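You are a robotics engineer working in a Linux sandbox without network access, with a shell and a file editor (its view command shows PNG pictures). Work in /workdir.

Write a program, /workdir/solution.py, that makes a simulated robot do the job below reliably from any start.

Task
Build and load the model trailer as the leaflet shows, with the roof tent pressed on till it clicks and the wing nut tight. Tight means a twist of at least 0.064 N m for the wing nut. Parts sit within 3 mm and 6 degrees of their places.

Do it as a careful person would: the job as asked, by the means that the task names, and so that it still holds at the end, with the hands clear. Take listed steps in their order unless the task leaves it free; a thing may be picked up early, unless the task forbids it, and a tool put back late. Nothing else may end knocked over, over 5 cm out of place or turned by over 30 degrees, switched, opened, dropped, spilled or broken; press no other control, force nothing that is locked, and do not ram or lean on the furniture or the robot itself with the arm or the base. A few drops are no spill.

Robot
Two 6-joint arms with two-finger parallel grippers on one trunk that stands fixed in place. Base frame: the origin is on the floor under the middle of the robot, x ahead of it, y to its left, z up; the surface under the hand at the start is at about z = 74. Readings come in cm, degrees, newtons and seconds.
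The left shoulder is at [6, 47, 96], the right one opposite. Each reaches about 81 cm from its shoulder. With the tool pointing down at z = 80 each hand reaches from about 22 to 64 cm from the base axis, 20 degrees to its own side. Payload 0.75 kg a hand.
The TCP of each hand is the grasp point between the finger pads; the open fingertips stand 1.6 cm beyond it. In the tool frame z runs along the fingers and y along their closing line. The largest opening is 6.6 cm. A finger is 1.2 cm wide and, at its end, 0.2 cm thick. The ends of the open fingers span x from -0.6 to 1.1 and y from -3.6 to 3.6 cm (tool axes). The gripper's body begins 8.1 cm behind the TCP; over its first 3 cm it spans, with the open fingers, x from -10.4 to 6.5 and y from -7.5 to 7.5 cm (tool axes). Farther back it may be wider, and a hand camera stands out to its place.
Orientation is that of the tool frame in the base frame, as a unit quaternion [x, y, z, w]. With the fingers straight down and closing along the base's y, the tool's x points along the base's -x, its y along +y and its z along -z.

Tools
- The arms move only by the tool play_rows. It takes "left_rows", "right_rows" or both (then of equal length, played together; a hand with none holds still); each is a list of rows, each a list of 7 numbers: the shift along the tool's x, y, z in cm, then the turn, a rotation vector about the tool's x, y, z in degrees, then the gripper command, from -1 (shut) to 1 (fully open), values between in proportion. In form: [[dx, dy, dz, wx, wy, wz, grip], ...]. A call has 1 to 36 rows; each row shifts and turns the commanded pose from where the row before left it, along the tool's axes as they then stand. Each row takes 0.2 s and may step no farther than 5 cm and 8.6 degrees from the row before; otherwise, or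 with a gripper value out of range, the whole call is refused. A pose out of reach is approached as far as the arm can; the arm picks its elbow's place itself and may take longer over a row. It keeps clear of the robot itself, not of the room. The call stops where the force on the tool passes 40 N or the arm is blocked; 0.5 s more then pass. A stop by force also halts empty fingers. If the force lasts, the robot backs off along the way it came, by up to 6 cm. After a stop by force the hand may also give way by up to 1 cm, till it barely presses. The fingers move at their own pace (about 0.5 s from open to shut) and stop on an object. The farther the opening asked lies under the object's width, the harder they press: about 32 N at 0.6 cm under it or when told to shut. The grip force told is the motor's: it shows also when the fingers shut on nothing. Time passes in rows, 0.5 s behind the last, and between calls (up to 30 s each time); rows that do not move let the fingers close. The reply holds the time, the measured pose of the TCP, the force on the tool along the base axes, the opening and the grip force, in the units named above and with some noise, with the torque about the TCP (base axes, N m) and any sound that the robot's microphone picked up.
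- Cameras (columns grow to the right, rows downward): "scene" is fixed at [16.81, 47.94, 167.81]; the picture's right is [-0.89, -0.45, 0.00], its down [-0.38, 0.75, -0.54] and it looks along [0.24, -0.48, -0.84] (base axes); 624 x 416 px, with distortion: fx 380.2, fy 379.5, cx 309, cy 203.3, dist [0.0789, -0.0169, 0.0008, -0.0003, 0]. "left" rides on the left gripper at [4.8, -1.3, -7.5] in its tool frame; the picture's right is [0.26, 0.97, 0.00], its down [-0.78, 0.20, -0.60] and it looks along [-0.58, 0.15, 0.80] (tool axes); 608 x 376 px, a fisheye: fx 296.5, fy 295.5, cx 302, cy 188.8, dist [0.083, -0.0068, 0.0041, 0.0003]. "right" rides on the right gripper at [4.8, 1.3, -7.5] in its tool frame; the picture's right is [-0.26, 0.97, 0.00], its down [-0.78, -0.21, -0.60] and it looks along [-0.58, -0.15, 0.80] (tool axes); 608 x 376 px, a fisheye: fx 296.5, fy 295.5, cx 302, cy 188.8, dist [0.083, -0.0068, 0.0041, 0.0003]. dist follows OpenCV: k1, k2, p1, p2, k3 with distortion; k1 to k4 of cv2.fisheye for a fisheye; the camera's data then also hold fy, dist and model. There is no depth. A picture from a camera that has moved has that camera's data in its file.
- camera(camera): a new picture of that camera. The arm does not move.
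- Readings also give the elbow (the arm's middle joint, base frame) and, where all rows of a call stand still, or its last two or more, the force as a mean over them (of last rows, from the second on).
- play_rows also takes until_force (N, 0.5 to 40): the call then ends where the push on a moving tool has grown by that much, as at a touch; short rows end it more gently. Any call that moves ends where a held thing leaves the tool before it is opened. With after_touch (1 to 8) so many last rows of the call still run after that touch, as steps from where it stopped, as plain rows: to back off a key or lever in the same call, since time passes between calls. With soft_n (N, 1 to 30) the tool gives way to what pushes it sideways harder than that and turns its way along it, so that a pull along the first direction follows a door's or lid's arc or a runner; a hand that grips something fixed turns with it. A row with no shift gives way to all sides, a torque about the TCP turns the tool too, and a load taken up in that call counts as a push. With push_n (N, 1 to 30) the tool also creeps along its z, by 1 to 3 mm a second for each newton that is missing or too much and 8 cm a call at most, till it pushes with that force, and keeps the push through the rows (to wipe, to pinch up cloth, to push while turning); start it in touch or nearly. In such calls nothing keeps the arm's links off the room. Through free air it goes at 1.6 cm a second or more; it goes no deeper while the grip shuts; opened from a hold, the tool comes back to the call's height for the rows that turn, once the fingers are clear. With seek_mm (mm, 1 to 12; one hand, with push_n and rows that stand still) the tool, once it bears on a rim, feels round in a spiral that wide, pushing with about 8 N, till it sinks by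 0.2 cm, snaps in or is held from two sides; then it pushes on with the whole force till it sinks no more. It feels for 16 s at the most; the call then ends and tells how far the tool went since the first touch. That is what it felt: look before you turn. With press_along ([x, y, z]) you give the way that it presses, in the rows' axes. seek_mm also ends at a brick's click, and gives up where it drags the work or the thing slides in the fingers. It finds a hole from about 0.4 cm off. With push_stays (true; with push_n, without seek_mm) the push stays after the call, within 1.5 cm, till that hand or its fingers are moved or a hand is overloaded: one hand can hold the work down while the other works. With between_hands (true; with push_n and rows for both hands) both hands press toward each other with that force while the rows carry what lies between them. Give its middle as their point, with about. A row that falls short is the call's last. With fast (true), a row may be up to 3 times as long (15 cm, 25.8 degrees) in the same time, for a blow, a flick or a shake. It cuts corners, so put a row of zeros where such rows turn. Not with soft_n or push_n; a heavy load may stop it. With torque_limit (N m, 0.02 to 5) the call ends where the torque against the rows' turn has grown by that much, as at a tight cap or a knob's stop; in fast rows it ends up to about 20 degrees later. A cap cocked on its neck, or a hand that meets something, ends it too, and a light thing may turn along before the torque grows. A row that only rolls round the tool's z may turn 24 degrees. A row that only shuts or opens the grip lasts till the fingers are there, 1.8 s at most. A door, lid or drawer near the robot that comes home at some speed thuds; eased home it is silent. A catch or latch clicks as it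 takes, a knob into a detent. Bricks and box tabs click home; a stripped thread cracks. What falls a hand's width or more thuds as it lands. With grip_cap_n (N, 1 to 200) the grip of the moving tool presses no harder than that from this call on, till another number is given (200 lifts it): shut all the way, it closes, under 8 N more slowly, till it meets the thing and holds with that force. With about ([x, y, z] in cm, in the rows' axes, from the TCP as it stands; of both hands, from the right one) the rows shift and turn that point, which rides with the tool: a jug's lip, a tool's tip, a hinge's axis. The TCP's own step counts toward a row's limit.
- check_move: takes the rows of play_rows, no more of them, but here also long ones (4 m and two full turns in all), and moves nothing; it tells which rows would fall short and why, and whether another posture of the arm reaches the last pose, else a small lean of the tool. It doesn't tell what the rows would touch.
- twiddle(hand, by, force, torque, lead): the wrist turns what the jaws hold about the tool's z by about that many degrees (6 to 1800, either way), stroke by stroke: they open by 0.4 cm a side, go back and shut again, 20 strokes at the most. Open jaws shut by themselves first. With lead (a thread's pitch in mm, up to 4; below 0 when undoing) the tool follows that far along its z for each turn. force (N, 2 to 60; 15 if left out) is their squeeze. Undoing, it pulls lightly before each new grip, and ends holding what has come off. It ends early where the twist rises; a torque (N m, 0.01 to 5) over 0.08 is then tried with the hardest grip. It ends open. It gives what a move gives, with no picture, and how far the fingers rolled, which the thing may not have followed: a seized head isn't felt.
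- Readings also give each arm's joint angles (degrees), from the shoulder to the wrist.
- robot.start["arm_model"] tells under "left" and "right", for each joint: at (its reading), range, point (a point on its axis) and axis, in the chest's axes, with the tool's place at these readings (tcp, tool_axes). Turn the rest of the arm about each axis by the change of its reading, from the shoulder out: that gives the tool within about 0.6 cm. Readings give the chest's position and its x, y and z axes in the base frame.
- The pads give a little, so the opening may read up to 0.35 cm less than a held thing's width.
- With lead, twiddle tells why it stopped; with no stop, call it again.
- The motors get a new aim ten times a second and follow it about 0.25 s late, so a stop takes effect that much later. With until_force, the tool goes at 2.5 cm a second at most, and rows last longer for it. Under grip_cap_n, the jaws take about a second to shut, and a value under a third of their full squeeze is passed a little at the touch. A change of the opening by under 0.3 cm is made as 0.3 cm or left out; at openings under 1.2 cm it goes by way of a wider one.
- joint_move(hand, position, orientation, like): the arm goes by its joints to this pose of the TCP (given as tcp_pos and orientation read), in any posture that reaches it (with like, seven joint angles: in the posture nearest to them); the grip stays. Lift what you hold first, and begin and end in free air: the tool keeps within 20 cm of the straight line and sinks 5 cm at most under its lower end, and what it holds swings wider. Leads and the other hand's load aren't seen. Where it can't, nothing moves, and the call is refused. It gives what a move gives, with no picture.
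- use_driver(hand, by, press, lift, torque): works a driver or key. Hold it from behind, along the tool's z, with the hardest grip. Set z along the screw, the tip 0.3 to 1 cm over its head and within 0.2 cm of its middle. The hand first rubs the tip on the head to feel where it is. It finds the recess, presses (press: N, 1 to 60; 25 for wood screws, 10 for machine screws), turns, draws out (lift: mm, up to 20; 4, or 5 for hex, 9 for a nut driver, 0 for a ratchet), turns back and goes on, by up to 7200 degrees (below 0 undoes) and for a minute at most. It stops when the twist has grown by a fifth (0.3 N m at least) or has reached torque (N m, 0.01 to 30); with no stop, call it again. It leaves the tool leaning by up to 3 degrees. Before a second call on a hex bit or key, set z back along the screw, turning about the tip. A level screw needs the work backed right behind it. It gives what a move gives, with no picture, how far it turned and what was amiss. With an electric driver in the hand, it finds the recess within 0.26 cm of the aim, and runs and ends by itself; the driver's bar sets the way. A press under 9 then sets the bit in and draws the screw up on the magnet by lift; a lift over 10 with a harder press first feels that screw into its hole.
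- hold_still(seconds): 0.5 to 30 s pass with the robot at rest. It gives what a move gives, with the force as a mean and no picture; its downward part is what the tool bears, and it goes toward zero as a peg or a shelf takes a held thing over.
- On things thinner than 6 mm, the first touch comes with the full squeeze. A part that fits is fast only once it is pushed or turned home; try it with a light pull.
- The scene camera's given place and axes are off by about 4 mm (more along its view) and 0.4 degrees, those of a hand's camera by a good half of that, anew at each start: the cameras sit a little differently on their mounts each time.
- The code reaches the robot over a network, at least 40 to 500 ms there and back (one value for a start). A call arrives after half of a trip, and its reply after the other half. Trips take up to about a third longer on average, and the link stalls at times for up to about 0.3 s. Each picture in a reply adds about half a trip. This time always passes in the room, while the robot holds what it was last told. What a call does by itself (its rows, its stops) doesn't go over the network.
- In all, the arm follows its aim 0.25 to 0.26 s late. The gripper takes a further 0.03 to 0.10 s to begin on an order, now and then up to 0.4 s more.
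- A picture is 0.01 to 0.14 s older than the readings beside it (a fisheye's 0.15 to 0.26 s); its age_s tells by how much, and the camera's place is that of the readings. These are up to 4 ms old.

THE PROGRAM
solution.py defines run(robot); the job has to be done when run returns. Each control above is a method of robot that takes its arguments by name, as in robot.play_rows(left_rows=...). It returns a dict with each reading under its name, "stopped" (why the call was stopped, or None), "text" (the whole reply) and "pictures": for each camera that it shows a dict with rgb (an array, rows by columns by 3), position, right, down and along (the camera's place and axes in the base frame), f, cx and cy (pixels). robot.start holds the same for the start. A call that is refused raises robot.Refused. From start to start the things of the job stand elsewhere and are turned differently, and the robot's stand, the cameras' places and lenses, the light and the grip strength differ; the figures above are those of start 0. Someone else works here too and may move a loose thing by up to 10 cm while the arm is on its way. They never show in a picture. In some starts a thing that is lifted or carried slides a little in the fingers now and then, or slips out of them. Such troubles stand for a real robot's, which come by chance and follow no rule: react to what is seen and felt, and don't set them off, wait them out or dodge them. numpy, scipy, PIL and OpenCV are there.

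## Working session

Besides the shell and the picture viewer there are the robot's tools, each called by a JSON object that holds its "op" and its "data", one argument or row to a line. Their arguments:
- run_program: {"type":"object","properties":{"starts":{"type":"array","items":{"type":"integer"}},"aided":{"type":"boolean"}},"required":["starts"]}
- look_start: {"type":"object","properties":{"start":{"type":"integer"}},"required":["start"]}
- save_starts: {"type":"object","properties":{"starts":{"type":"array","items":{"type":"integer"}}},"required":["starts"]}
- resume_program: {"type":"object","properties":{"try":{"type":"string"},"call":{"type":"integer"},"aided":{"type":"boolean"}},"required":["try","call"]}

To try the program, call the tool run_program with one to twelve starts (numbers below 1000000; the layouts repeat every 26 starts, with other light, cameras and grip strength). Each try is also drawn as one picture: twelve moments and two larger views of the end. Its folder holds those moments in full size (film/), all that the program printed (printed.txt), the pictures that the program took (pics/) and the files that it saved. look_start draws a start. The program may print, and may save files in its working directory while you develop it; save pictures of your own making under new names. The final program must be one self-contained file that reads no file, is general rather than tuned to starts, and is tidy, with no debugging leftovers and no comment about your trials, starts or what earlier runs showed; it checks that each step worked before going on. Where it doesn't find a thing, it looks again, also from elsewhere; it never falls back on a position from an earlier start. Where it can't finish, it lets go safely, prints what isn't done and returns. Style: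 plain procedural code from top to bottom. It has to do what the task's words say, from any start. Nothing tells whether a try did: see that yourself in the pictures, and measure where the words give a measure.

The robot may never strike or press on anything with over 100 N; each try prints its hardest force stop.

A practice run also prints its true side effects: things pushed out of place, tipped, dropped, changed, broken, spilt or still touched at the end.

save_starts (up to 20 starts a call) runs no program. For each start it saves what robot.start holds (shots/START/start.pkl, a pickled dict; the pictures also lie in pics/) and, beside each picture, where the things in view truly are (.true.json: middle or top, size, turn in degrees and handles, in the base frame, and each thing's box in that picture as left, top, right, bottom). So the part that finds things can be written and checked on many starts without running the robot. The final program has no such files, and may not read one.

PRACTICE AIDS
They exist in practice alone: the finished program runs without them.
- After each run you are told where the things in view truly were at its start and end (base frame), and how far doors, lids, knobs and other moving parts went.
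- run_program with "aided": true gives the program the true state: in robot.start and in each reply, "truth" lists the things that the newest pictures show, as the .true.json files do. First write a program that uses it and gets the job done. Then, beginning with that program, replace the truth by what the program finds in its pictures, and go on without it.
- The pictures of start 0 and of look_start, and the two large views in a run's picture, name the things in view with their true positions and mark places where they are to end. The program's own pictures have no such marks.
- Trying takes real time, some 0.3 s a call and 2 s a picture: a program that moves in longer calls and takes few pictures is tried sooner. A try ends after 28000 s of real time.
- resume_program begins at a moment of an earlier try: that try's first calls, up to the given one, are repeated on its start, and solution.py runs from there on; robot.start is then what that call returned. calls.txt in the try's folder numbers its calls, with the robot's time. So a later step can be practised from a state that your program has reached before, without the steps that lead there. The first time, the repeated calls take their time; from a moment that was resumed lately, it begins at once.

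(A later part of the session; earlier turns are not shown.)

```bash
cd /workdir; cat src/40_arms.py src/45_space.py src/50_sight.py
```

```text
# ---------------------------------------------------------------------------------------------
# The arms. Joint angles are true ones unless they are called "read": true = read + offsets.
# ---------------------------------------------------------------------------------------------
HANDS = ("left", "right")
SHOULDERS = {"left": np.array([6, 47, 96]), "right": np.array([6, -47, 96])}
UPPER_ARM, FOREARM, HAND_LENGTH, ELBOW_BEND = 30.585, 30.0, 19.97, 11.23
JOINT_LIMITS = np.array([(-110, -60, ELBOW_BEND + 14, -110, 12, -168), (110, 67, 160, 110, 120, 168)])
FRICTION_LAG = np.array([0.09, 0.7, 0.27, 0.1, 0.17, 0.1])
LEAST_STEP = np.array([0.04, 0.12, 0.1, 0.1, 0.1, 0.15])
WIDE_OPEN = 6.6


def arm_pose(hand, q):
    """The tool's frame at these joint angles."""
    elbow = frame(SHOULDERS[hand]) @ turn(2, q[0]) @ turn(1, q[1] + ELBOW_BEND) @ frame((0, 0, UPPER_ARM))
    wrist = elbow @ turn(1, q[2] - ELBOW_BEND) @ frame((0, 0, FOREARM))
    return wrist @ turn(2, q[3]) @ turn(1, q[4]) @ turn(2, q[5]) @ frame((0, 0, HAND_LENGTH))


def arm_joints(hand, poses):
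    """Joint angles for one tool frame or many. Out of reach, the elbow comes out straight."""
    wrist = poses[..., :3, 3] - HAND_LENGTH * poses[..., :3, 2] - SHOULDERS[hand]
    waist = np.arctan2(wrist[..., 1], wrist[..., 0])
    bend = np.arccos(np.clip(((wrist**2).sum(-1) - UPPER_ARM**2 - FOREARM**2) / (2 * UPPER_ARM * FOREARM), -1, 1))
    upper = np.arctan2(np.hypot(wrist[..., 0], wrist[..., 1]), wrist[..., 2])
    upper -= np.arctan2(FOREARM * np.sin(bend), UPPER_ARM + FOREARM * np.cos(bend))
    c, s, down, out = np.cos(waist), np.sin(waist), np.cos(upper + bend), np.sin(upper + bend)
    forearm = np.stack([c * down, s * down, -out, -s, c, 0 * c, c * out, s * out, down], -1)
    m = forearm.reshape(*np.shape(c), 3, 3) @ poses[..., :3, :3]
    joints = [waist, upper, bend, np.arctan2(m[..., 1, 2], m[..., 0, 2]),
              np.arccos(np.clip(m[..., 2, 2], -1, 1)), np.arctan2(m[..., 2, 1], -m[..., 2, 0])]
    return np.degrees(np.stack(joints, -1)) + (0, -ELBOW_BEND, ELBOW_BEND, 0, 0, 0)


def strain(hand, poses):
    """How hard tool frames are for an arm: 0 well inside its ranges, infinite beyond them."""
    joints = arm_joints(hand, poses)
    room = np.minimum(joints - JOINT_LIMITS[0], JOINT_LIMITS[1] - joints) / (10, 10, 30, 40, 20, 20)
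    return np.where(room.min(-1) > 0.1, (np.clip(1 - room, 0, 1) ** 2).sum(-1), np.inf)


def read_joints(reply, hand):
    """The joint readings, sharpened by the finer reading of the TCP."""
    mirror = -1 if hand == "left" else 1
    joints = np.delete(reply[hand + "_joint angles"], 2) * (mirror, 1, 1, mirror, 1, mirror)
    here = arm_pose(hand, joints)[:3, 3]
    rates = np.array([arm_pose(hand, joints + step)[:3, 3] - here for step in 0.01 * np.eye(6)]) / 0.01
    return joints + rates @ np.linalg.solve(rates.T @ rates + 0.02 * np.eye(3), reply[hand + "_tcp_pos"] - here)


def new_arm(reply, hand):
    """sense is the way that each joint last ran; bias is where it rests from its target, friction aside."""
    read = read_joints(reply, hand)
    return {"read": read, "aim": arm_pose(hand, read), "offsets": np.zeros(6), "sense": np.ones(6),
            "bias": np.array([0, 0.4, 0, 0, 0, 0]), "opening": WIDE_OPEN, "width": reply[hand + "_gripper_width"],
            "load": None, "parked": False}


def tool_pose(job, hand):
    arm = job["arms"][hand]
    return arm_pose(hand, arm["read"] + arm["offsets"])


def note_reply(job, reply):
    job["reply"] = reply
    for hand, arm in job["arms"].items():
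        arm["read"], arm["width"] = read_joints(reply, hand), reply[hand + "_gripper_width"]
        if reply["stopped"]:
            arm["aim"] = arm_pose(hand, arm["read"])
    return not reply["stopped"]


def play(job, hand, aims, **options):
    """Plays rows through these commanded frames. False if a call was stopped."""
    arm, rows, last = job["arms"][hand], [], job["arms"][hand]["aim"]
    grip = float(np.clip(2 * arm["opening"] / WIDE_OPEN - 1, -1, 1))
    for aim in aims:
        distance, angle = gap(last, aim)
        for left in range(int(max(distance / 4.9, angle / 8.5)) + 1, 0, -1):
            step = to_twist(inverse(last) @ aim) / left
            last = last @ from_twist(step)
            rows.append(([*map(float, step), grip], last))
    for first in range(0, len(rows), 36):
        batch = rows[first:first + 36]
        arm["aim"] = batch[-1][1]
        reply = job["robot"].play_rows(**{hand + "_rows": [row for row, _ in batch]}, **options)
        if not note_reply(job, reply):
            return False
        if "out of reach" in reply["text"]:
            arm["aim"] = arm_pose(hand, arm["read"])
            return False
    return True


def follow(job, hand, path, free=True, **options):
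    """Moves through a list of joint angles. Each target leads its joint by as much as friction holds
    that joint back; a move through free air also measures the joints' bias anew."""
    arm = job["arms"][hand]
    at, target, moved, targets = arm["read"], arm_joints(hand, arm["aim"]), np.zeros(6, bool), []
    for joints in path:
        step = joints - arm["offsets"] - at
        going = (np.abs(step) > LEAST_STEP) | (moved & (step * arm["sense"] > 0))
        turned = going & (step * arm["sense"] < 0)
        arm["sense"] = np.where(turned, -arm["sense"], arm["sense"])
        lead = arm["sense"] * FRICTION_LAG - arm["bias"]
        if turned.any() and not targets:
            targets.append(np.where(turned, at + lead, target))
        at, moved = np.where(going, at + step, at), moved | going
        target = np.where(going, at + lead, target)
        targets.append(target)
    done = play(job, hand, [arm_pose(hand, joints) for joints in targets + targets[-1:]], **options)
    if done and free:
        arm["bias"] = arm["bias"] + moved * 0.65 * np.clip(arm["read"] - at, -1.5, 1.5)
    return done


def line_path(hand, start, goal, step=2.0):
    """Joint angles along the straight way between two tool frames."""
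    distance, angle = gap(start, goal)
    count = int(max(distance / step, angle / (2 * step))) + 1
    return list(arm_joints(hand, np.array([blend(start, goal, (k + 1) / count) for k in range(count)])))


def swing_path(hand, start, goal):
    """Joint angles that change evenly between two sets of them, gently at both ends."""
    marks = [arm_pose(hand, start + (goal - start) * share) for share in np.linspace(0, 1, 7)]
    distance, angle = 6 * np.max([gap(a, b) for a, b in zip(marks, marks[1:])], axis=0)
    count = int(max(distance / 4.2, angle / 8)) + 1
    shares = np.r_[0.35, 1:count, count - 0.35, count] / count if count > 1 else (0.5, 1)
    return [start + (goal - start) * share for share in shares]


def glide(job, hand, pose, step=2.0, **options):
    return follow(job, hand, line_path(hand, tool_pose(job, hand), pose, step), **options)


def settle(job, hand, pose, tolerance=0.08, tries=3):
    """Brings the tool to rest at a pose in free air."""
    for _ in range(tries):
        distance, angle = gap(tool_pose(job, hand), pose)
        if distance < tolerance and angle < 7 * tolerance:
            break
        if not glide(job, hand, pose, 1.0):
            return False
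    return True


def set_opening(job, hand, opening, **options):
    job["arms"][hand]["opening"] = opening
    return play(job, hand, [job["arms"][hand]["aim"]] * 2, **options)


# ---------------------------------------------------------------------------------------------
# Free space: a map of how high things stand, against which the hand and its load are checked.
# ---------------------------------------------------------------------------------------------
CELL, MAP_CORNER, MAP_SIZE = 0.1, np.array([10, -75]), (900, 1500)
MARGINS = (0.1, 0.3, 0.6, 1.2, 2.0)


def skin(solids, spacing):
    """Points spread over the surfaces of convex solids."""
    points = []
    for corners in solids:
        for a, b, c in corners[ConvexHull(corners).simplices]:
            n = int(max(np.linalg.norm([b - a, c - a, c - b], axis=1)) / spacing * 1.5) + 1
            i, j = np.nonzero(np.add.outer(np.arange(n + 1), np.arange(n + 1)) <= n)
            points.append(a + np.outer(i, b - a) / n + np.outer(j, c - a) / n)
    points = np.concatenate([*solids, *points])
    return points[np.unique(np.round(points / spacing), axis=0, return_index=True)[1]]


def gripper_model():
    """The fingers as the camera sees them, and surface points of a finger and of the gripper's body."""
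    finger = finger_solids(1)
    tip, root = skin([np.concatenate(finger)], 0.25), skin(finger, 0.6)
    body = [block(-2.2, 2.2, -7.5, 7.5, -10.2, -7.0), block(3.6, 6.5, -3.6, 3.6, -11, -6.8),
            block(-10.4, 6.5, -3.2, 3.2, -15, -9.6), block(-3.5, 3.5, -3.5, 3.5, -24, -9.6)]
    return {"fingers": {side: make_shape(finger_solids(side)) for side in SIDES},
            "finger": np.vstack([tip[tip[:, 2] > -2], root[root[:, 2] < -2]]), "body": skin(body, 1.2)}


def height_map(job, without=()):
    """For each of the margins, the height of the things when they are grown by that margin."""
    heights = np.full(MAP_SIZE, job["board"]["pose"][2, 3] - BOARD_THICK, np.float32)
    solids = [carry(thing["pose"], solid) for thing in job["things"] for solid in thing["shape"]["solids"]
              if thing["pose"] is not None and thing["name"] not in without]
    for solid in sorted(solids, key=lambda solid: solid[:, 2].max()):
        cells = np.round((solid[:, 1::-1] - MAP_CORNER[::-1]) / CELL).astype(np.int32)
        cv2.fillConvexPoly(heights, cv2.convexHull(cells), float(solid[:, 2].max()))
    grown, kernels = [], [cv2.getStructuringElement(kind, (3, 3)) for kind in (cv2.MORPH_CROSS, cv2.MORPH_RECT)]
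    for step in range(1, round(MARGINS[-1] / CELL) + 1):
        heights = cv2.dilate(heights, kernels[step % 2])
        if round(step * CELL, 2) in MARGINS:
            grown.append(heights + step * CELL)
    return grown


def headroom(heights, points):
    """How far the lowest of the points lies above a height map."""
    cells = np.clip(np.round((points[:, :2] - MAP_CORNER) / CELL).astype(int), 0, np.array(MAP_SIZE) - 1)
    return (points[:, 2] - heights[cells[:, 0], cells[:, 1]]).min()


def finger_points(job, *openings):
    finger = job["gripper"]["finger"]
    return np.vstack([(finger + (0, opening / 2, 0)) * (1, side, 1) for side in SIDES for opening in openings])


def clearance(job, space, pose, fingers):
    """0 if the hand at this pose would touch something, up to 3 with ample room."""
    fingers, body = carry(pose, fingers), carry(pose, job["gripper"]["body"])
    level = 0
    while level < 3 and headroom(space[level], fingers) > 0 and headroom(space[level + 2], body) > 0:
        level += 1
    return level


def within_reach(hand, pose):
    """The pose, drawn level toward the shoulder as far as the arm needs it."""
    wrist = pose[:3, 3] - HAND_LENGTH * pose[:3, 2] - SHOULDERS[hand]
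    allowed = np.sqrt(max(59.5**2 - wrist[2] ** 2, 1)) / np.hypot(wrist[0], wrist[1])
    return frame((*wrist[:2] * min(0, allowed - 1), 0)) @ pose


def travel_path(job, hand, goal):
    """Joint angles of the lowest way to a pose that keeps well above everything: up, across, down."""
    arm, start = job["arms"][hand], tool_pose(job, hand)
    load = arm["load"]
    heights = height_map(job, [load["name"]] if load else [])[-1]
    points = [finger_points(job, arm["width"], arm["opening"])[::5], job["gripper"]["body"][::2]]
    points = np.vstack(points + ([carry(arm["hold"], load["skin"])] if load else []))
    ends = []
    for pose in (start, goal):
        rise = max(0.0, -headroom(heights, carry(pose, points)) + 0.3)
        ends.append(within_reach(hand, raised(pose, rise)) if rise else pose)
    for level in min(end[2, 3] for end in ends) + np.arange(0, 30, 2.0):
        up, over = (within_reach(hand, raised(end, level - end[2, 3])) if level > end[2, 3] else end for end in ends)
        across = swing_path(hand, arm_joints(hand, up), arm_joints(hand, over))
        if all(headroom(heights, carry(arm_pose(hand, joints), points)) > -0.3 for joints in across):
            break
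    corners = [(start, ends[0]), (ends[0], up), None, (over, ends[1]), (ends[1], goal)]
    return [joints for pair in corners if pair is None or gap(*pair)[0] > 0.05
            for joints in (line_path(hand, *pair) if pair else across)]


def travel(job, hand, goal):
    """Takes a hand to a pose, after the other one has made way."""
    other = HANDS[hand == "left"]
    if not job["arms"][other]["parked"]:
        park(job, other)
    job["arms"][hand]["parked"] = False
    return follow(job, hand, travel_path(job, hand, goal))


def pointing(yaw, lean=0.0, toward=0.0):
    """The tool pointing down, then leaning toward a bearing. At yaw 0 its camera faces away from the robot."""
    return turn(2, toward) @ turn(1, -lean) @ turn(2, yaw - toward) @ turn(1, 180)


def park(job, hand):
    side = 1 if hand == "left" else -1
    job["arms"][hand]["parked"] = True
    return follow(job, hand, travel_path(job, hand, frame((32, 42 * side, 100)) @ pointing(0)))


# ---------------------------------------------------------------------------------------------
# Looking: pictures from the hands, and the errors of the cameras and joints.
# ---------------------------------------------------------------------------------------------


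def camera_frame(picture):
    axes = np.array([picture["right"], picture["down"], picture["along"]]).T
    return frame(picture["position"], Rotation.from_matrix(axes).as_matrix())


def seen_from(pose, origin, doubt):
    """A doubt given in the frame origin, as a doubt in the frame pose."""
    m = adjoint(inverse(pose) @ origin)
    return m @ doubt @ m.T


def measure_mount(job, hand, picture):
    """Where the camera truly sits on the tool, from how the open fingers show in its picture."""
    arm = job["arms"][hand]
    told = inverse(arm_pose(hand, arm["read"])) @ camera_frame(picture)
    marks = [(line + (0, side * arm["width"] / 2, 0), normal) for side in SIDES for line, normal in finger_model(side)[1]]
    screens = [block(0, 0.1, 0, 0.1, -30, -29)]
    doubt = seen_from(np.eye(4), told, spread(0.17, 0.17, 0.3, 0.17, 0.17, 0.17))
    fit = fit_pose(make_view(picture, told), make_shape([], marks, screens, 0.1), np.eye(4), doubt)
    return inverse(fit["pose"]) @ told if fit["match"] > 0.5 else told


def aim_view(job, view):
    """Sets a hand view's camera and fingers by the present calibration."""
    arm = job["arms"][view["by"]]
    view["tool"] = arm_pose(view["by"], view["read"] + arm["offsets"])
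    view["camera"] = view["tool"] @ arm["mount"]
    view["hand"] = [(job["gripper"]["fingers"][side], view["tool"] @ frame((0, side * view["width"] / 2, 0)), 0.1)
                    for side in SIDES]
    return view


def take_view(job, hand):
    arm = job["arms"][hand]
    picture = job["robot"].camera(camera=hand)["pictures"][hand]
    return aim_view(job, {**make_view(picture, None), "by": hand, "read": arm["read"], "width": arm["width"]})


def look_pose(job, hand, point, distance, yaw, lean=0.0, toward=0.0, lowest=0.0):
    """An easy pose near the wished one from which the point shows between the fingertips, or None."""
    mount = job["arms"][hand]["mount"]
    ahead = mount[:3, 3] + unit((-0.38, -0.08 * mount[1, 3], 1)) * distance
    wish = pointing(yaw, lean, toward)
    turns = np.array([pointing(yaw + more, tilt, bearing) for more in (0, -30, 30, -60, 60)
                      for tilt in range(0, 56, 5) for bearing in range(0, 360, 30)])
    poses = frame(point) @ turns @ frame(-ahead)
    change = np.arccos(np.clip((np.einsum("nij,ij->n", turns, wish) - 2) / 2, -1, 1))
    costs = np.where(poses[:, 2, 3] > lowest, strain(hand, poses) + 2 * change, np.inf)
    space, fingers = height_map(job), finger_points(job, WIDE_OPEN)
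    for k in np.argsort(costs)[:60]:
        if costs[k] < np.inf and clearance(job, space, raised(poses[k], -2), fingers) == 3:
            return poses[k]
    return None


def find_board(picture, height):
    """The board's rough pose, from where the scene picture shows wood with plain table round it."""
    cell, corner = 0.5, np.array([0, -80])
    x, y = np.meshgrid(corner[0] + cell * np.arange(220), corner[1] + cell * np.arange(320), indexing="ij")
    local = carry(inverse(camera_frame(picture)), np.stack([x, y, np.full(x.shape, height)], -1))
    ground = cv2.remap(picture["rgb"], to_pixels(picture, local).astype(np.float32), None, cv2.INTER_LINEAR) + 4.0
    warmth, light = np.log(ground[..., 0] / ground[..., 2]), ground.max(2)
    lit = light > 0.45 * np.percentile(light, 95)
    table, wood = np.percentile(warmth[lit], (20, 95))
    evidence = (np.clip((2 * warmth - table - wood) / (0.5 * (wood - table)), -1, 1) * lit).astype(np.float32)
    best = (-np.inf, None)
    u, v = np.meshgrid(*[cell * np.arange(-100, 101)] * 2, indexing="ij")
    for yaw in np.arange(-40, 40.1, 2):
        c, s = np.cos(np.radians(yaw)), np.sin(np.radians(yaw))
        beyond = np.maximum(np.abs(c * u + s * v) - BOARD_HALF[0], np.abs(c * v - s * u) - BOARD_HALF[1])
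        pattern = np.select([beyond < -3, beyond < 0, beyond < 3], [0.3, 1, -1], 0).astype(np.float32)
        scores = cv2.filter2D(evidence, -1, pattern, borderType=cv2.BORDER_CONSTANT)
        at = np.unravel_index(scores.argmax(), scores.shape)
        if scores[at] > best[0]:
            best = (scores[at], flat(x[at], y[at], height, yaw))
    return best[1]


def calibrate(job, sightings):
    """Finds the joint offsets and the poses of the board and trailer that agree best with all sightings."""
    def poses_of(values):
        return {"board": flat(*values[12:16]), "trailer": flat(*values[16:18], values[14] + DECK_HEIGHT, values[18])}

    def misfit(values):
        poses, out = poses_of(values), [values[:12] / np.tile((1, 1, 1, 3, 3, 3), 2), (values[12:] - first[12:]) / 10]
        for view, name, seen, weight in sightings:
            offsets = values[6:12] if view["by"] == "right" else values[:6]
            camera = arm_pose(view["by"], view["read"] + offsets) @ job["arms"][view["by"]]["mount"]
            miss = weight @ to_twist(inverse(camera @ seen) @ poses[name])
            out.append(miss / (1 + miss @ miss / 40) ** 0.25)
        return np.concatenate([*out, [(values[14] - TABLE_HEIGHT - BOARD_THICK) / 0.3]])

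    board, trailer = job["board"]["pose"], job["trailer"]["pose"]
    first = np.r_[(*(job["arms"][hand]["offsets"] for hand in HANDS),
                   board[:3, 3], yaw_of(board), trailer[:2, 3], yaw_of(trailer))]
    values = least_squares(misfit, first, max_nfev=12).x
    job["arms"]["left"]["offsets"], job["arms"]["right"]["offsets"] = values[:6], values[6:12]
    for name, pose in poses_of(values).items():
        job[name]["pose"] = pose


def wrist_doubt(view, pose, shift, angle):
    """The doubt about a thing's pose that comes from the arm which holds the camera."""
    return seen_from(pose, view["tool"] @ frame((0, 0, -HAND_LENGTH / 2)), spread(*[shift] * 3, *[angle] * 3))


def sighting(view, name, fit):
    """A thing's pose as the camera saw it, with the weight that this deserves."""
    noise = np.linalg.inv(fit["info"] / 6 + 1e-4 * np.eye(6)) + wrist_doubt(view, fit["pose"], 0.07, 0.12)
    return view, name, inverse(view["camera"]) @ fit["pose"], np.linalg.cholesky(np.linalg.inv(noise)).T


def sightings_in(job, view, shift, angle):
    out = []
    for name in ("trailer", "board"):
        thing, pose = job[name], job[name]["pose"]
        doubt = wrist_doubt(view, pose, shift, angle) + spread(shift, shift, 0.05, 0.1, 0.1, angle / 2)
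        fit = fit_pose(view, thing["shape"], pose, doubt, blockers(job, thing))
        trace("  sighting", name, fit["match"], fit["count"], fit["strayed"], to_twist(inverse(pose) @ fit["pose"]))
        if fit["match"] > 0.5 and fit["count"] > 60:
            out.append(sighting(view, name, fit))
    return out


def blockers(job, *without):
    """The known things that may hide something."""
    return [(thing["shape"], thing["pose"], 0.1) for thing in job["things"]
            if thing["pose"] is not None and not any(thing is other for other in without)]
```

```bash
cd /workdir; cat src/55_find.py src/60_plan.py
```

```text
# ---------------------------------------------------------------------------------------------
# Finding things.
# ---------------------------------------------------------------------------------------------
FOUND, SURELY_FOUND, GRID = 0.4, 0.7, 0.3
ROUND = ("bottle", "wheel")
GREY, GREEN = ((0, 0), (0.05, -0.12)), ((-0.04, -0.25), (-0.02, -0.6))
TINTS = {  # the palest and the fullest look of each part's colour, as log(red / green) and log(blue / green)
    "tank": ((-0.2, 0.17), (-0.65, 0.48)), "can": ((0.35, -0.04), (1.2, -0.2)), "chest": ((0.18, -0.7), (0.32, -1.8)),
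    "bottle": ((0.42, -0.65), (0.75, -1.35)), "mudguard": GREEN, "side": GREEN, "end": GREEN,
    "cooler": ((0, 0), (0.08, -0.17)), "wheel": GREY, "rack": GREY, "hoop": ((0, 0), (0.2, -0.35)),
    "tent": ((0.08, -0.25), (0.25, -0.7)), "nut": ((0.12, -0.4), (0.5, -1.2))}
LIGHTNESS = {"cooler": (0.15, 9), "wheel": (-9, -0.8), "rack": (-9, -0.8), "nut": (-1.1, 9)}
ON_SIDE, ON_END, UPSIDE_DOWN = turn(0, 90), turn(1, 90), turn(0, 180)
OTHER_RESTS = {"tank": (ON_SIDE, ON_END), "cooler": (ON_SIDE, ON_END, UPSIDE_DOWN), "chest": (ON_SIDE, ON_END),
               "can": (ON_SIDE, ON_END), "bottle": (ON_SIDE,), "mudguard": (ON_SIDE, UPSIDE_DOWN), "side": (ON_SIDE,),
               "end": (ON_SIDE,), "hoop": (ON_SIDE,), "rack": (), "wheel": (ON_SIDE,), "tent": (ON_SIDE, UPSIDE_DOWN),
               "nut": (ON_SIDE, UPSIDE_DOWN)}


def colours_of(view):
    """For each pixel log(red / green), log(blue / green), and its lightness against the usual one."""
    if "colours" not in view:
        logs = np.log(cv2.blur(view["lens"]["rgb"], (3, 3)) + np.float32(6))
        usual = np.percentile(logs[::4, ::4, 1], 70)
        view["colours"] = np.dstack([logs[..., ::2] - logs[..., 1:2], logs[..., 1] - usual]).astype(np.float32)
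    return view["colours"]


def suits(colours, kind):
    """How well colours suit a kind of part, washed out by glare or not."""
    chroma, (pale, full) = colours[..., :2], np.array(TINTS[kind], np.float32)
    share = np.clip((chroma - pale) @ (full - pale) / ((full - pale) @ (full - pale)), 0, 1)
    tint = np.exp(-((chroma - pale - share[..., None] * (full - pale)) ** 2).sum(-1) / (2 * 0.08**2))
    if kind == "nut":
        tint = np.maximum(tint, np.clip(8 * colours[..., 2] - 1.5, 0, 1))
    dark, light = LIGHTNESS.get(kind, (-9, 9))
    return tint * np.clip(1 - 3.5 * np.maximum(dark - colours[..., 2], colours[..., 2] - light), 0.1, 1)


def surface_pixels(view, thing, pose, others):
    """Pixels that the thing would fill."""
    points = thing["skin"][np.random.default_rng(0).permutation(len(thing["skin"]))[:60]]
    points = carry(pose, 0.9 * points + 0.1 * points.mean(0))
    pixels = to_pixels(view["lens"], carry(inverse(view["camera"]), points))
    return pixels[in_picture(view, pixels) & ~hidden(points, view["camera"][:3, 3], [*view["hand"], *others])]


def rough_poses(view, thing, guesses, radius, keep, others=()):
    """Slides each guess over the table, up to radius each way, and gives those that best meet the picture."""
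    found, tint = [], suits(colours_of(view), thing["kind"]) if thing["kind"] in TINTS else None
    for guess in guesses:
        index = visible_edges(view, thing["shape"], guess, others)
        if len(index) < 12:
            continue
        index = index[np.random.default_rng(0).permutation(len(index))[:200]]
        pixels, normals, weights, motion = project_edges(view, thing["shape"], guess, index)
        motion = motion[:, :, :3] @ guess[:2, :3].T
        width = np.clip(np.ptp(pixels, axis=0).max() / 24, 1.2, 3)
        steps = np.arange(-radius, radius + 1e-6, max(radius / 14, 0.85 * width / np.abs(motion).max((1, 2)).mean()))
        shifts = np.stack(np.meshgrid(steps, steps), -1).reshape(-1, 2)
        scores = nearness(view, pixels, normals, motion, shifts, width) @ weights / (weights.sum() + 3)
        if tint is not None:
            at = (surface_pixels(view, thing, guess, others) + (shifts @ motion.mean(0).T)[:, None]).astype(int)
            scores *= 0.2 + tint.take(at[..., 1] * tint.shape[1] + at[..., 0], mode="clip").sum(1) / (at.shape[1] + 1)
        found.append((scores.max(), frame((*shifts[scores.argmax()], 0)) @ guess))
    best = []
    for score, pose in sorted(found, key=lambda entry: -entry[0]):
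        if len(best) < keep and all(np.dot(gap(pose, other), (1, 0.07)) > 1 for _, other in best):
            best.append((score, pose))
    return best


def on_trailer(job):
    return [thing for thing in job["things"] if thing["seat"] is not None]


def move_trailer(job, pose):
    for thing in on_trailer(job):
        thing["pose"] = pose @ thing["seat"]


def find_trailer(job, view, middle, reach):
    """The best fit of the trailer and its load within reach of a pose on the board, or None."""
    whole = {"kind": "trailer", "shape": joined([(thing["shape"], thing["seat"]) for thing in on_trailer(job)])}
    steps, others = np.arange(-reach, reach + 1, 5), blockers(job, job["board"], *on_trailer(job))
    guesses = [frame((x, y, 0)) @ middle @ turn(2, yaw) for x in steps for y in steps for yaw in (-6, 0, 6)]
    fits = [fit_pose(view, whole["shape"], pose, wrist_doubt(view, pose, 0.6, 2.5) + spread(1, 1, 0.1, 0.1, 0.1, 3), others)
            for _, pose in rough_poses(view, whole, guesses, 3.5, 3, others)]
    fits = [fit for fit in fits if fit["match"] > 0.55 and fit["count"] > 100]
    return max(fits, key=lambda fit: fit["match"], default=None)


def ground_height(job, points):
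    """The height of the board or table under each point."""
    board = job["board"]["pose"]
    on_board = (np.abs(carry(inverse(board), points)[..., :2]) < BOARD_HALF).all(-1)
    return board[2, 3] - BOARD_THICK * ~on_board


def rested(job, thing, pose):
    """The pose, raised or lowered until the thing touches the board or table."""
    points = carry(pose, thing["skin"])
    return raised(pose, (ground_height(job, points) - points[:, 2]).max())


def rest_guesses(job, thing, spot, rest):
    """Ways in which a thing may lie at a spot on one of its sides, also leaning on the board's edge."""
    middle, size = thing["skin"].mean(0), np.ptp(thing["skin"], axis=0).max()
    board = job["board"]["pose"]
    local = carry(inverse(board), (*spot, 0))[:2]
    beyond = np.abs(local) - BOARD_HALF
    outward = yaw_of(board) + (90 * np.sign(local[1]) if beyond[1] > beyond[0] else 180 * (local[0] < 0))
    tilts = (0, min(18, 70 / size)) if -1.5 < beyond.max() < size / 2 + 1.5 else (0,)
    upright = rest[2, 2] > 0.9
    span = 1 if upright and thing["kind"] in ROUND else 180 if abs(rest[2, 2]) > 0.9 and thing["kind"] != "rack" else 360
    return [rested(job, thing, flat(*spot, 0, outward) @ turn(1, tilt) @ turn(2, yaw) @ rest @ frame(-middle))
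            for tilt in tilts for yaw in np.arange(0, span, np.clip(90 / size, 6, 20))]


def table_grid(job):
    """Points over the board and the table round it, about as high as the middles of loose parts."""
    x, y = np.meshgrid(np.arange(-22.5, 34, GRID), np.arange(-54, 54, GRID), indexing="ij")
    return np.stack([x, y, np.full(x.shape, 0.4)], -1)


def from_above(job, view):
    """A view's colours and edges on the table's grid, and how well it shows each cell."""
    if "above" not in view:
        grid, back = table_grid(job), inverse(view["camera"])
        free = np.ones(view["gx"].shape[:2], np.uint8)
        for shape, pose, _ in view["hand"]:
            for solid in shape["solids"]:
                local = carry(back @ pose, (solid[:, None] + solid[::2]).reshape(-1, 3) / 2)
                cv2.fillConvexPoly(free, cv2.convexHull(to_pixels(view["lens"], local).astype(np.int32)), 0)
        local = carry(back @ job["board"]["pose"], grid)
        pixels, ranges = to_pixels(view["lens"], local).astype(np.float32), np.linalg.norm(local, axis=2)
        steep = (view["camera"][2, 3] - job["board"]["pose"][2, 3]) / ranges
        free = cv2.remap(cv2.erode(free, np.ones((9, 9), np.uint8)), pixels, None, cv2.INTER_NEAREST)
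        strength = np.sqrt((view["gx"] ** 2 + view["gy"] ** 2).sum(2)) / view["floor"]
        edges = cv2.blur(np.clip(strength / 5 - 0.3, 0, 1), (3, 3))
        off_rim = np.abs((np.abs(grid[..., :2]) - BOARD_HALF).max(2)) > 0.7
        view["above"] = (cv2.remap(colours_of(view), pixels, None, cv2.INTER_LINEAR),
                         cv2.remap(edges, pixels, None, cv2.INTER_LINEAR) * off_rim,
                         (free * (local[..., 2] > 1) * steep**3 * 30 / np.maximum(ranges, 20)).astype(np.float32))
    return view["above"]


def spot_scores(job, thing, views):
    """For each cell of the grid, how much the views show of the thing's colour with edges that nothing known explains."""
    grid, back = table_grid(job), inverse(job["board"]["pose"])
    solids = [carry(back @ pose, solid) for shape, pose, _ in blockers(job, thing) for solid in shape["solids"]]
    total, weight = 0, 0.3
    for view in views:
        colours, edges, share = from_above(job, view)
        eye, free = carry(back, view["camera"][:3, 3]), np.ones(share.shape, np.uint8)
        for solid in solids[1:]:
            cast = eye + (solid - eye) * (eye[2] - grid[0, 0, 2]) / np.maximum(eye[2] - solid[:, 2:], 2)
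            cv2.fillConvexPoly(free, cv2.convexHull(((cast - grid[0, 0])[:, 1::-1] / GRID).astype(np.int32)), 0)
        free = cv2.erode(free, np.ones((5, 5), np.uint8)) * (share > 0)
        evidence = suits(colours, thing["kind"]) * np.minimum(1, 4 * cv2.blur(edges * free, (7, 7)))
        total, weight = total + share * free * evidence, weight + share * free
    size = np.ptp(thing["skin"], axis=0).max()
    scores = cv2.GaussianBlur((total / weight).astype(np.float32), (0, 0), min(1.4, 0.25 * size) / GRID)
    length = int(3 * size / GRID)
    return scores - np.maximum(cv2.blur(scores, (length, 1)), cv2.blur(scores, (1, length)))


def likely_spots(job, thing, views, count):
    scores, grid, spots = spot_scores(job, thing, views), carry(job["board"]["pose"], table_grid(job)), []
    least = max(0.015, 0.15 * scores.max())
    while len(spots) < count and scores.max() > least:
        spots.append(grid[np.unravel_index(scores.argmax(), scores.shape)])
        scores[np.linalg.norm(grid - spots[-1], axis=2) < 3] = 0
    return spots


def agree(job, thing, pose, doubt, views):
    """Fits a pose to several views in turn. Gives a score of how well they bear it out, and the pose."""
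    hits, edges, tints, others = 0, 6, [0.5], blockers(job, thing)
    for view in views:
        slack = wrist_doubt(view, pose, 0.1, 0.25)
        fit = fit_pose(view, thing["shape"], pose, doubt + slack, others)
        if fit["count"] == 0:
            continue
        hits, edges = hits + fit["count"] / (1 + 0.015 * fit["strayed"] ** 2), edges + fit["count"] / fit["match"]
        at = surface_pixels(view, thing, fit["pose"], others).astype(int)
        tints += list(suits(colours_of(view)[at[:, 1], at[:, 0]], thing["kind"]))
        info = np.linalg.inv(np.linalg.inv(fit["info"] / 4 + 1e-4 * np.eye(6)) + slack)
        doubt = np.linalg.inv(np.linalg.inv(doubt) + info)
        pose = pose @ from_twist(doubt @ info @ to_twist(inverse(pose) @ fit["pose"]))
        if hits < 0.4 * (edges - 6):
            break
    return hits / edges * min(1, 0.6 + np.mean(tints)), pose


def best_views(job, thing, point, views, count):
    """The views that show the space round a point best."""
    cloud = point + 1.5 * unit(np.random.default_rng(0).normal(size=(30, 3))) * (1, 1, 0.2)
    scores = []
    for view in views:
        local = carry(inverse(view["camera"]), cloud)
        shown = in_picture(view, to_pixels(view["lens"], local), 8) & (local[:, 2] > 1)
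        shown &= ~hidden(cloud, view["camera"][:3, 3], view["hand"] + blockers(job, thing))
        distance = np.linalg.norm(local[0])
        scores.append(shown.mean() ** 2 * 30 / max(18, distance) * (view["camera"][2, 3] - point[2]) / distance)
    return [views[k] for k in np.argsort(scores)[::-1][:count] if scores[k] > 0.2]


def doubt_about(thing, pose, shift, angle):
    """The doubt about a thing that rests somewhere, given for shifts along the table and turns on it."""
    middle = frame(carry(pose, thing["skin"].mean(0)))
    return spinless(thing, seen_from(pose, middle, spread(shift, shift, 0.6 * shift, 0.7 * angle, 0.7 * angle, angle)))


def spinless(thing, doubt):
    """The doubt, less any turn of a round thing about its own axis."""
    keep = np.diag([1, 1, 1, 1, 1, 0.01 if thing["kind"] in ROUND else 1])
    return keep @ doubt @ keep


def locate(job, thing, views, spots):
    """Searches the views for a loose thing at some spots. Gives a score and its pose, or None for that."""
    best, others, radius = (FOUND, None), blockers(job, thing), 0.6 + 0.35 * np.ptp(thing["skin"], axis=0).max()
    for rests, count in (([np.eye(4)], len(spots)), (OTHER_RESTS[thing["kind"]], 4)):
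        for spot in spots[:count]:
            near = best_views(job, thing, spot, views, 3)
            guesses = [guess for rest in rests for guess in rest_guesses(job, thing, spot[:2], rest)]
            for _, pose in rough_poses(near[0], thing, guesses, radius, 3, others) if near else ():
                pose = rested(job, thing, pose)
                score, pose = agree(job, thing, pose, doubt_about(thing, pose, 0.35, 7), near)
                score -= 0.2 * max(0, abs(rested(job, thing, pose)[2, 3] - pose[2, 3]) - 0.3) + 0.04 * (1 - pose[2, 2])
                trace("   try", thing["name"], pose[2, :3], len(near), score, to_twist(inverse(job["board"]["pose"]) @ pose))
                best = max(best, (score, pose), key=lambda entry: entry[0])
                if score < 0.3:
                    break
            if best[0] > SURELY_FOUND:
                return best
    return best


SURVEY = (  # hand, what to look at, a point on it, distance, and the tool's yaw, lean and bearing of lean
    ("right", "trailer", (0, 0, 0), 25, 0, 0, 0), ("right", "trailer", (0, -2, 0), 21, -60, 30, 0),
    ("right", "board", (-12, -30, 0), 27, -90, 30, 90), ("right", "trailer", (0, -2, 0), 21, 90, 20, 90),
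    ("right", "board", (6, -38, 0), 28, 90, 30, -90), ("right", "board", (-8, -42, 0), 27, 120, 30, -60),
    ("right", "trailer", (0, 0, 0), 21, 160, 25, 0),
    ("left", "trailer", (0, 11, 0), 27, -50, 15, -50), ("left", "trailer", (0, 13, 0), 21, -130, 35, -30),
    ("left", "board", (-12, 40, 0), 27, -120, 30, 60), ("left", "board", (-12, 30, 0), 30, -90, 30, 90),
    ("left", "board", (6, 44, 0), 27, -90, 15, 90), ("left", "board", (-12, 22, 0), 30, 0, 15, 180),
    ("left", "trailer", (0, 14, 0), 21, 40, 30, -70), ("left", "board", (0, 22, 0), 30, 90, 30, -90),
    ("left", "board", (18, 38, 0), 27, 130, 30, -50), ("left", "board", (16, 26, 0), 27, 130, 30, -30))


def survey(job):
    """Looks over the table with both hands and calibrates the arms by it. Gives the views."""
    board, trailer = job["board"], job["trailer"]
    board["pose"] = find_board(job["robot"].start["pictures"]["scene"], TABLE_HEIGHT + BOARD_THICK)
    trailer["pose"] = raised(board["pose"], DECK_HEIGHT)
    views, sightings = [], []
    for hand, name, point, distance, *bearing in SURVEY:
        pose = look_pose(job, hand, carry(job[name]["pose"], point), distance, *bearing, lowest=TABLE_HEIGHT + 16)
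        if pose is None or not travel(job, hand, pose):
            continue
        view = take_view(job, hand)
        views.append(view)
        known = sum(other["by"] == hand and seen == "trailer" for other, seen, _, _ in sightings)
        if known:
            sightings += sightings_in(job, view, 0.7 / known, 1.8 / known)
        else:
            fit = find_trailer(job, view, trailer["pose"], 5)
            sightings += [sighting(view, "trailer", fit)] if fit else []
        calibrate(job, sightings)
        trace("survey", hand, [name for other, name, _, _ in sightings if other is view], job["arms"][hand]["offsets"], to_twist(board["pose"]), to_twist(inverse(board["pose"]) @ trailer["pose"]))
    sightings = [found for view in views for found in sightings_in(job, aim_view(job, view), 0.12, 0.25)]
    calibrate(job, sightings)
    trace("calibrated", len(sightings), *(arm["offsets"] for arm in job["arms"].values()), to_twist(board["pose"]), to_twist(inverse(board["pose"]) @ trailer["pose"]))
    return [aim_view(job, view) for view in views]


HOLDERS = {"side 1": (-12.5, -10.05, 1.33, 90), "side 2": (-12.5, 10.95, 1.33, 90), "end 1": (-13, -27.55, 1.33, 90),
           "end 2": (-8, -27.55, 1.33, 90), "hoop 1": (-3, -25.54, 1.33, 90), "hoop 2": (1.8, -25.54, 1.33, 90),
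           "rack 1": (10.53, -29.05, 1.08, 0)}
SEARCH_ORDER = ("tank", "chest", "can", "bottle", "mudguard", "wheel", "cooler", "tent", "side", "end", "hoop", "rack", "nut")


def find_parts(job, views):
    """Checks that the holders hold their parts, and searches the views for all other parts."""
    held = [thing for thing in job["things"] if thing["name"] in HOLDERS]
    for part in held:
        part["pose"] = job["board"]["pose"] @ flat(*HOLDERS[part["name"]])
    for part in held:
        near = best_views(job, part, carry(part["pose"], part["skin"].mean(0)), views, 3)
        poses = [part["pose"] @ turn(2, yaw) for yaw in (0, 180)[:1 + (part["kind"] == "rack")]]
        fits = [agree(job, part, pose, doubt_about(part, pose, 0.15, 1.2), near) for pose in poses]
        score, pose = max(fits, key=lambda fit: fit[0])
        trace("holder", part["name"], score, to_twist(inverse(poses[0]) @ pose))
        part["pose"] = pose if score > FOUND else None
    for kind in SEARCH_ORDER:
        for part in job["things"]:
            if part["kind"] == kind and part["pose"] is None:
                score, part["pose"] = locate(job, part, views, likely_spots(job, part, views, 8 if kind == "nut" else 3))
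                trace("found", part["name"], score, part["pose"] is not None and to_twist(part["pose"]))
# ---------------------------------------------------------------------------------------------
# Planning: which hand takes a part how, and where it sets it down on the way if it has to.
# ---------------------------------------------------------------------------------------------
FINGERTIP = np.array([0.4, 0, 1.66])
HAND_CORNERS = np.array([(-0.1, 0, 1.66), (0.92, 0, 1.66), (6.9, 0, -6.3), (-10.8, 0, -9.1)])
ACROSS_X, ACROSS_Y, ACROSS_Z = [turn(2, 90)], [np.eye(4)], [turn(0, 90)]
ALL_ROUND = [turn(2, angle) for angle in range(0, 180, 15)]
GRIPS = {  # closing lines, the width there, points to hold, how far the fingertips go past them, and a cost
    "tank": [(ACROSS_Y, 4.2, [(0, 0, 1.85)], 0.3, 0), (ACROSS_X, 5.6, [(0, 0, 1.85)], 0.3, 0.4)],
    "cooler": [(ACROSS_Y, 4.1, [(0, 0, 1.9)], 0.3, 0), (ACROSS_X, 5.5, [(0, 0, 1.9)], 0.3, 0.4)],
    "chest": [(ACROSS_Y, 3.45, [(0, 0, 1.65)], 0.25, 0), (ACROSS_X, 5.8, [(0, 0, 1.65)], 0.25, 0.6)],
    "can": [(ACROSS_Y, 1.58, [(0, 0, 2.6)], 0.2, 0), (ACROSS_X, 3.36, [(0, 0, 2.5), (0, 0, 1.2)], 0.1, 0.1),
            (ACROSS_Z, 4.47, [(0, 0, 2.23)], 0.15, 0.5)],
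    "bottle": [(ALL_ROUND, 2.16, [(0, 0, 2.2), (0, 0, 1.2)], 0.3, 0), (ACROSS_Z, 4.38, [(0, 0, 2.19)], 0.3, 0.5)],
    "mudguard": [(ACROSS_Y, 2.6, [(0, 0, 2.05)], 0.5, 0)],
    "side": [(ACROSS_Y, 0.56, [(x, 0, 1.7) for x in (0, -2, 2, -4, 4, -6.7, 6.7)], 0.5, 0)],
    "end": [(ACROSS_Y, 0.56, [(x, 0, z) for x in (0, -1.6, 1.6, -4, 4)], 0.5, cost) for z, cost in ((1.7, 0), (2.3, 0.3))],
    "hoop": [(ACROSS_Y, 0.86, [(x, 0, 6.9) for x in (0, -1.8, 1.8, -5.2, 5.2)], 0.7, 0),
             (ACROSS_X, 0.86, [(x, 0, 4.8) for x in (-5.6, 5.6)], 0.1, 0.6)],
    "rack": [(ACROSS_X, 0.45, [(x, y, 0.85) for x in (-5.07, 5.07) for y in (0, -2.2, 2.2)], 0.45, 0)],
    "wheel": [(ALL_ROUND, 5.66, [(0, 0, 1.1)], 0.35, 0)],
    "tent": [(ACROSS_Y, 5.18, [(0, 0, 1.45)], 0.35, 0)],
    "nut": [(ACROSS_X, 3.02, [(0, 0, 1.1)], 0.65, 0), (ACROSS_X, 3.02, [(0, 0, 1.3)], 0.2, 1.5),
            (ACROSS_Y, 1.26, [(0, 0, 0.6)], 0.25, 1.0)]}
LET_GO = {"mudguard": 0.5}
CRAMPED = (np.inf, 1.0, 0.3, 0.0)
PLAY_TO_TAKE, PLAY_TO_LEAVE, RELAY_COST = 0.8, 0.4, 2.0


def grasps_of(kind):
    """The tool's frames in the part's frame, with the widths that they hold and their costs."""
    leans, tip = np.r_[-60:61:5, 70:291:10], FINGERTIP * (0.25 if kind == "nut" else 1, 1, 1)
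    entries = [(frame(point) @ line @ turn(2, flip) @ turn(1, 180 + lean) @ frame((0, 0, depth) - tip),
                width, cost + 0.1 * np.hypot(*point[:2]))
               for lines, width, points, depth, cost in GRIPS[kind]
               for line in lines for flip in (0, 180) for point in points for lean in leans]
    return dict(zip(("poses", "widths", "costs"), map(np.array, zip(*entries))))


def hold_costs(poses, part):
    """For each pose of a part, each hand and each grasp: how hard it is to hold the part so and lift it."""
    poses, grasps = np.array(poses), part["grasps"]
    tools = poses[:, None] @ grasps["poses"]
    lean = np.degrees(np.arccos(np.clip(-tools[..., 2, 2], -1, 1)))
    bottoms = (poses[:, 2, :3] @ part["skin"].T).min(1) + poses[:, 2, 3]
    usable = (lean < 56) & (np.abs(tools[..., 2, 1]) < 0.45)
    usable &= (tools[..., 2, :3] @ HAND_CORNERS.T).min(2) + tools[..., 2, 3] > bottoms[:, None] + 0.1
    costs = np.full((len(HANDS), *lean.shape), np.inf)
    for k, hand in enumerate(HANDS):
        costs[k, usable] = (strain(hand, tools[usable]) + strain(hand, raised(tools[usable], 3))) / 2
    return (costs + (lean / 45) ** 2 + grasps["costs"] / 2).transpose(1, 0, 2)


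def likenesses(part, pose):
    """The poses in which a part looks and fits the same."""
    step = 15 if part["kind"] in (*ROUND, "nut") else 360 if part["kind"] == "rack" else 180
    return [pose @ turn(2, angle) for angle in range(0, 360, step)]


def relay_poses(job, part, space):
    """Free poses on the board, within reach of both hands, upright or lying as the part does now."""
    board = job["board"]["pose"]
    spots = carry(board, [(x, y, 0) for x in np.arange(-13, 12.1, 1.5) for y in np.arange(-20, 32, 1.5)])
    reach = np.max([np.linalg.norm((spots - SHOULDERS[hand])[:, :2], axis=1) for hand in HANDS], axis=0)
    rests = [] if part["kind"] in ("side", "end", "hoop") else [np.eye(4)]
    up = part["pose"][2, :3]
    if up[2] < 0.7:
        axis = np.eye(3)[np.abs(up).argmax()] * np.sign(up[np.abs(up).argmax()])
        rests.append(frame(rotation=Rotation.align_vectors([(0, 0, 1)], [axis])[0].as_matrix()))
    poses, middle, points = [], part["skin"].mean(0), part["skin"][::5]
    for rest in rests:
        rest = rest @ frame(-middle)
        rest = raised(rest, -carry(rest, part["skin"])[:, 2].min())
        taken = []
        for spot in spots[np.argsort(reach)]:
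            if len(taken) < 5 and all(np.linalg.norm(spot - other) > 3.5 for other in taken):
                free = [pose for yaw in range(0, 360, 15) for pose in [flat(*spot, yaw) @ rest]
                        if headroom(space[3], carry(pose, points) * (1, 1, 0) + (0, 0, spot[2] + MARGINS[3])) > -0.1
                        and ground_height(job, carry(pose, points)).min() > spot[2] - 0.1]
                poses, taken = poses + free, taken + [spot] * bool(free)
    return poses


def plan_move(job, part, place):
    """The first leg of the cheapest way of a part to its place, as a dict, or None if there is no way."""
    grasps, space = part["grasps"], height_map(job, [part["name"]])
    goals = likenesses(part, raised(place, LET_GO.get(part["kind"], 0)))
    poses = [part["pose"], *goals, *relay_poses(job, part, space)]
    costs, first = hold_costs(poses, part), 1 + len(goals)
    for hand, grasp in part["failed"]:
        costs[0, HANDS.index(hand), np.linalg.norm(grasps["poses"] - grasp, axis=(1, 2)) < 0.4] += 0.7
    costs[1:first] *= 1.5
    checked = np.zeros(costs.shape[::2], bool)
    while True:
        values = [np.r_[np.inf, np.zeros(len(goals)), np.full(len(poses) - first, np.inf)]]
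        for _ in range(2):
            onward = (costs + values[-1][:, None, None]).min(0)
            values.append(np.r_[values[0][:first], (costs[first:] + onward).min((1, 2)) + RELAY_COST])
        node, legs, unchecked = 0, [], set()
        for value in values[::-1]:
            onward = costs + value[:, None, None]
            totals = costs[node] + onward.min(0)
            ranked = [(node, onward[:, hand, grasp].argmin(), hand, grasp, totals[hand, grasp])
                      for hand, grasp in zip(*np.unravel_index(np.argsort(totals, axis=None)[:40], totals.shape))
                      if totals[hand, grasp] < np.inf]
            if not ranked:
                return None
            legs.append(ranked[0])
            if not checked[ranked[0][:2], ranked[0][3]].all():
                unchecked |= {(end, grasp) for *ends, _, grasp, _ in ranked for end in ends if not checked[end, grasp]}
            node = ranked[0][1]
            if node < first:
                break
        if not unchecked:
            _, node, hand, grasp, cost = legs[0]
            return {"hand": HANDS[hand], "grasp": grasps["poses"][grasp], "width": grasps["widths"][grasp],
                    "goal": poses[node], "last": node < first, "cost": cost}
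        for node, grasp in unchecked:
            opening = grasps["widths"][grasp] + (PLAY_TO_LEAVE if 0 < node < first else PLAY_TO_TAKE)
            fingers = finger_points(job, min(WIDE_OPEN, opening))
            costs[node, :, grasp] += CRAMPED[clearance(job, space, poses[node] @ grasps["poses"][grasp], fingers)]
            checked[node, grasp] = True
```

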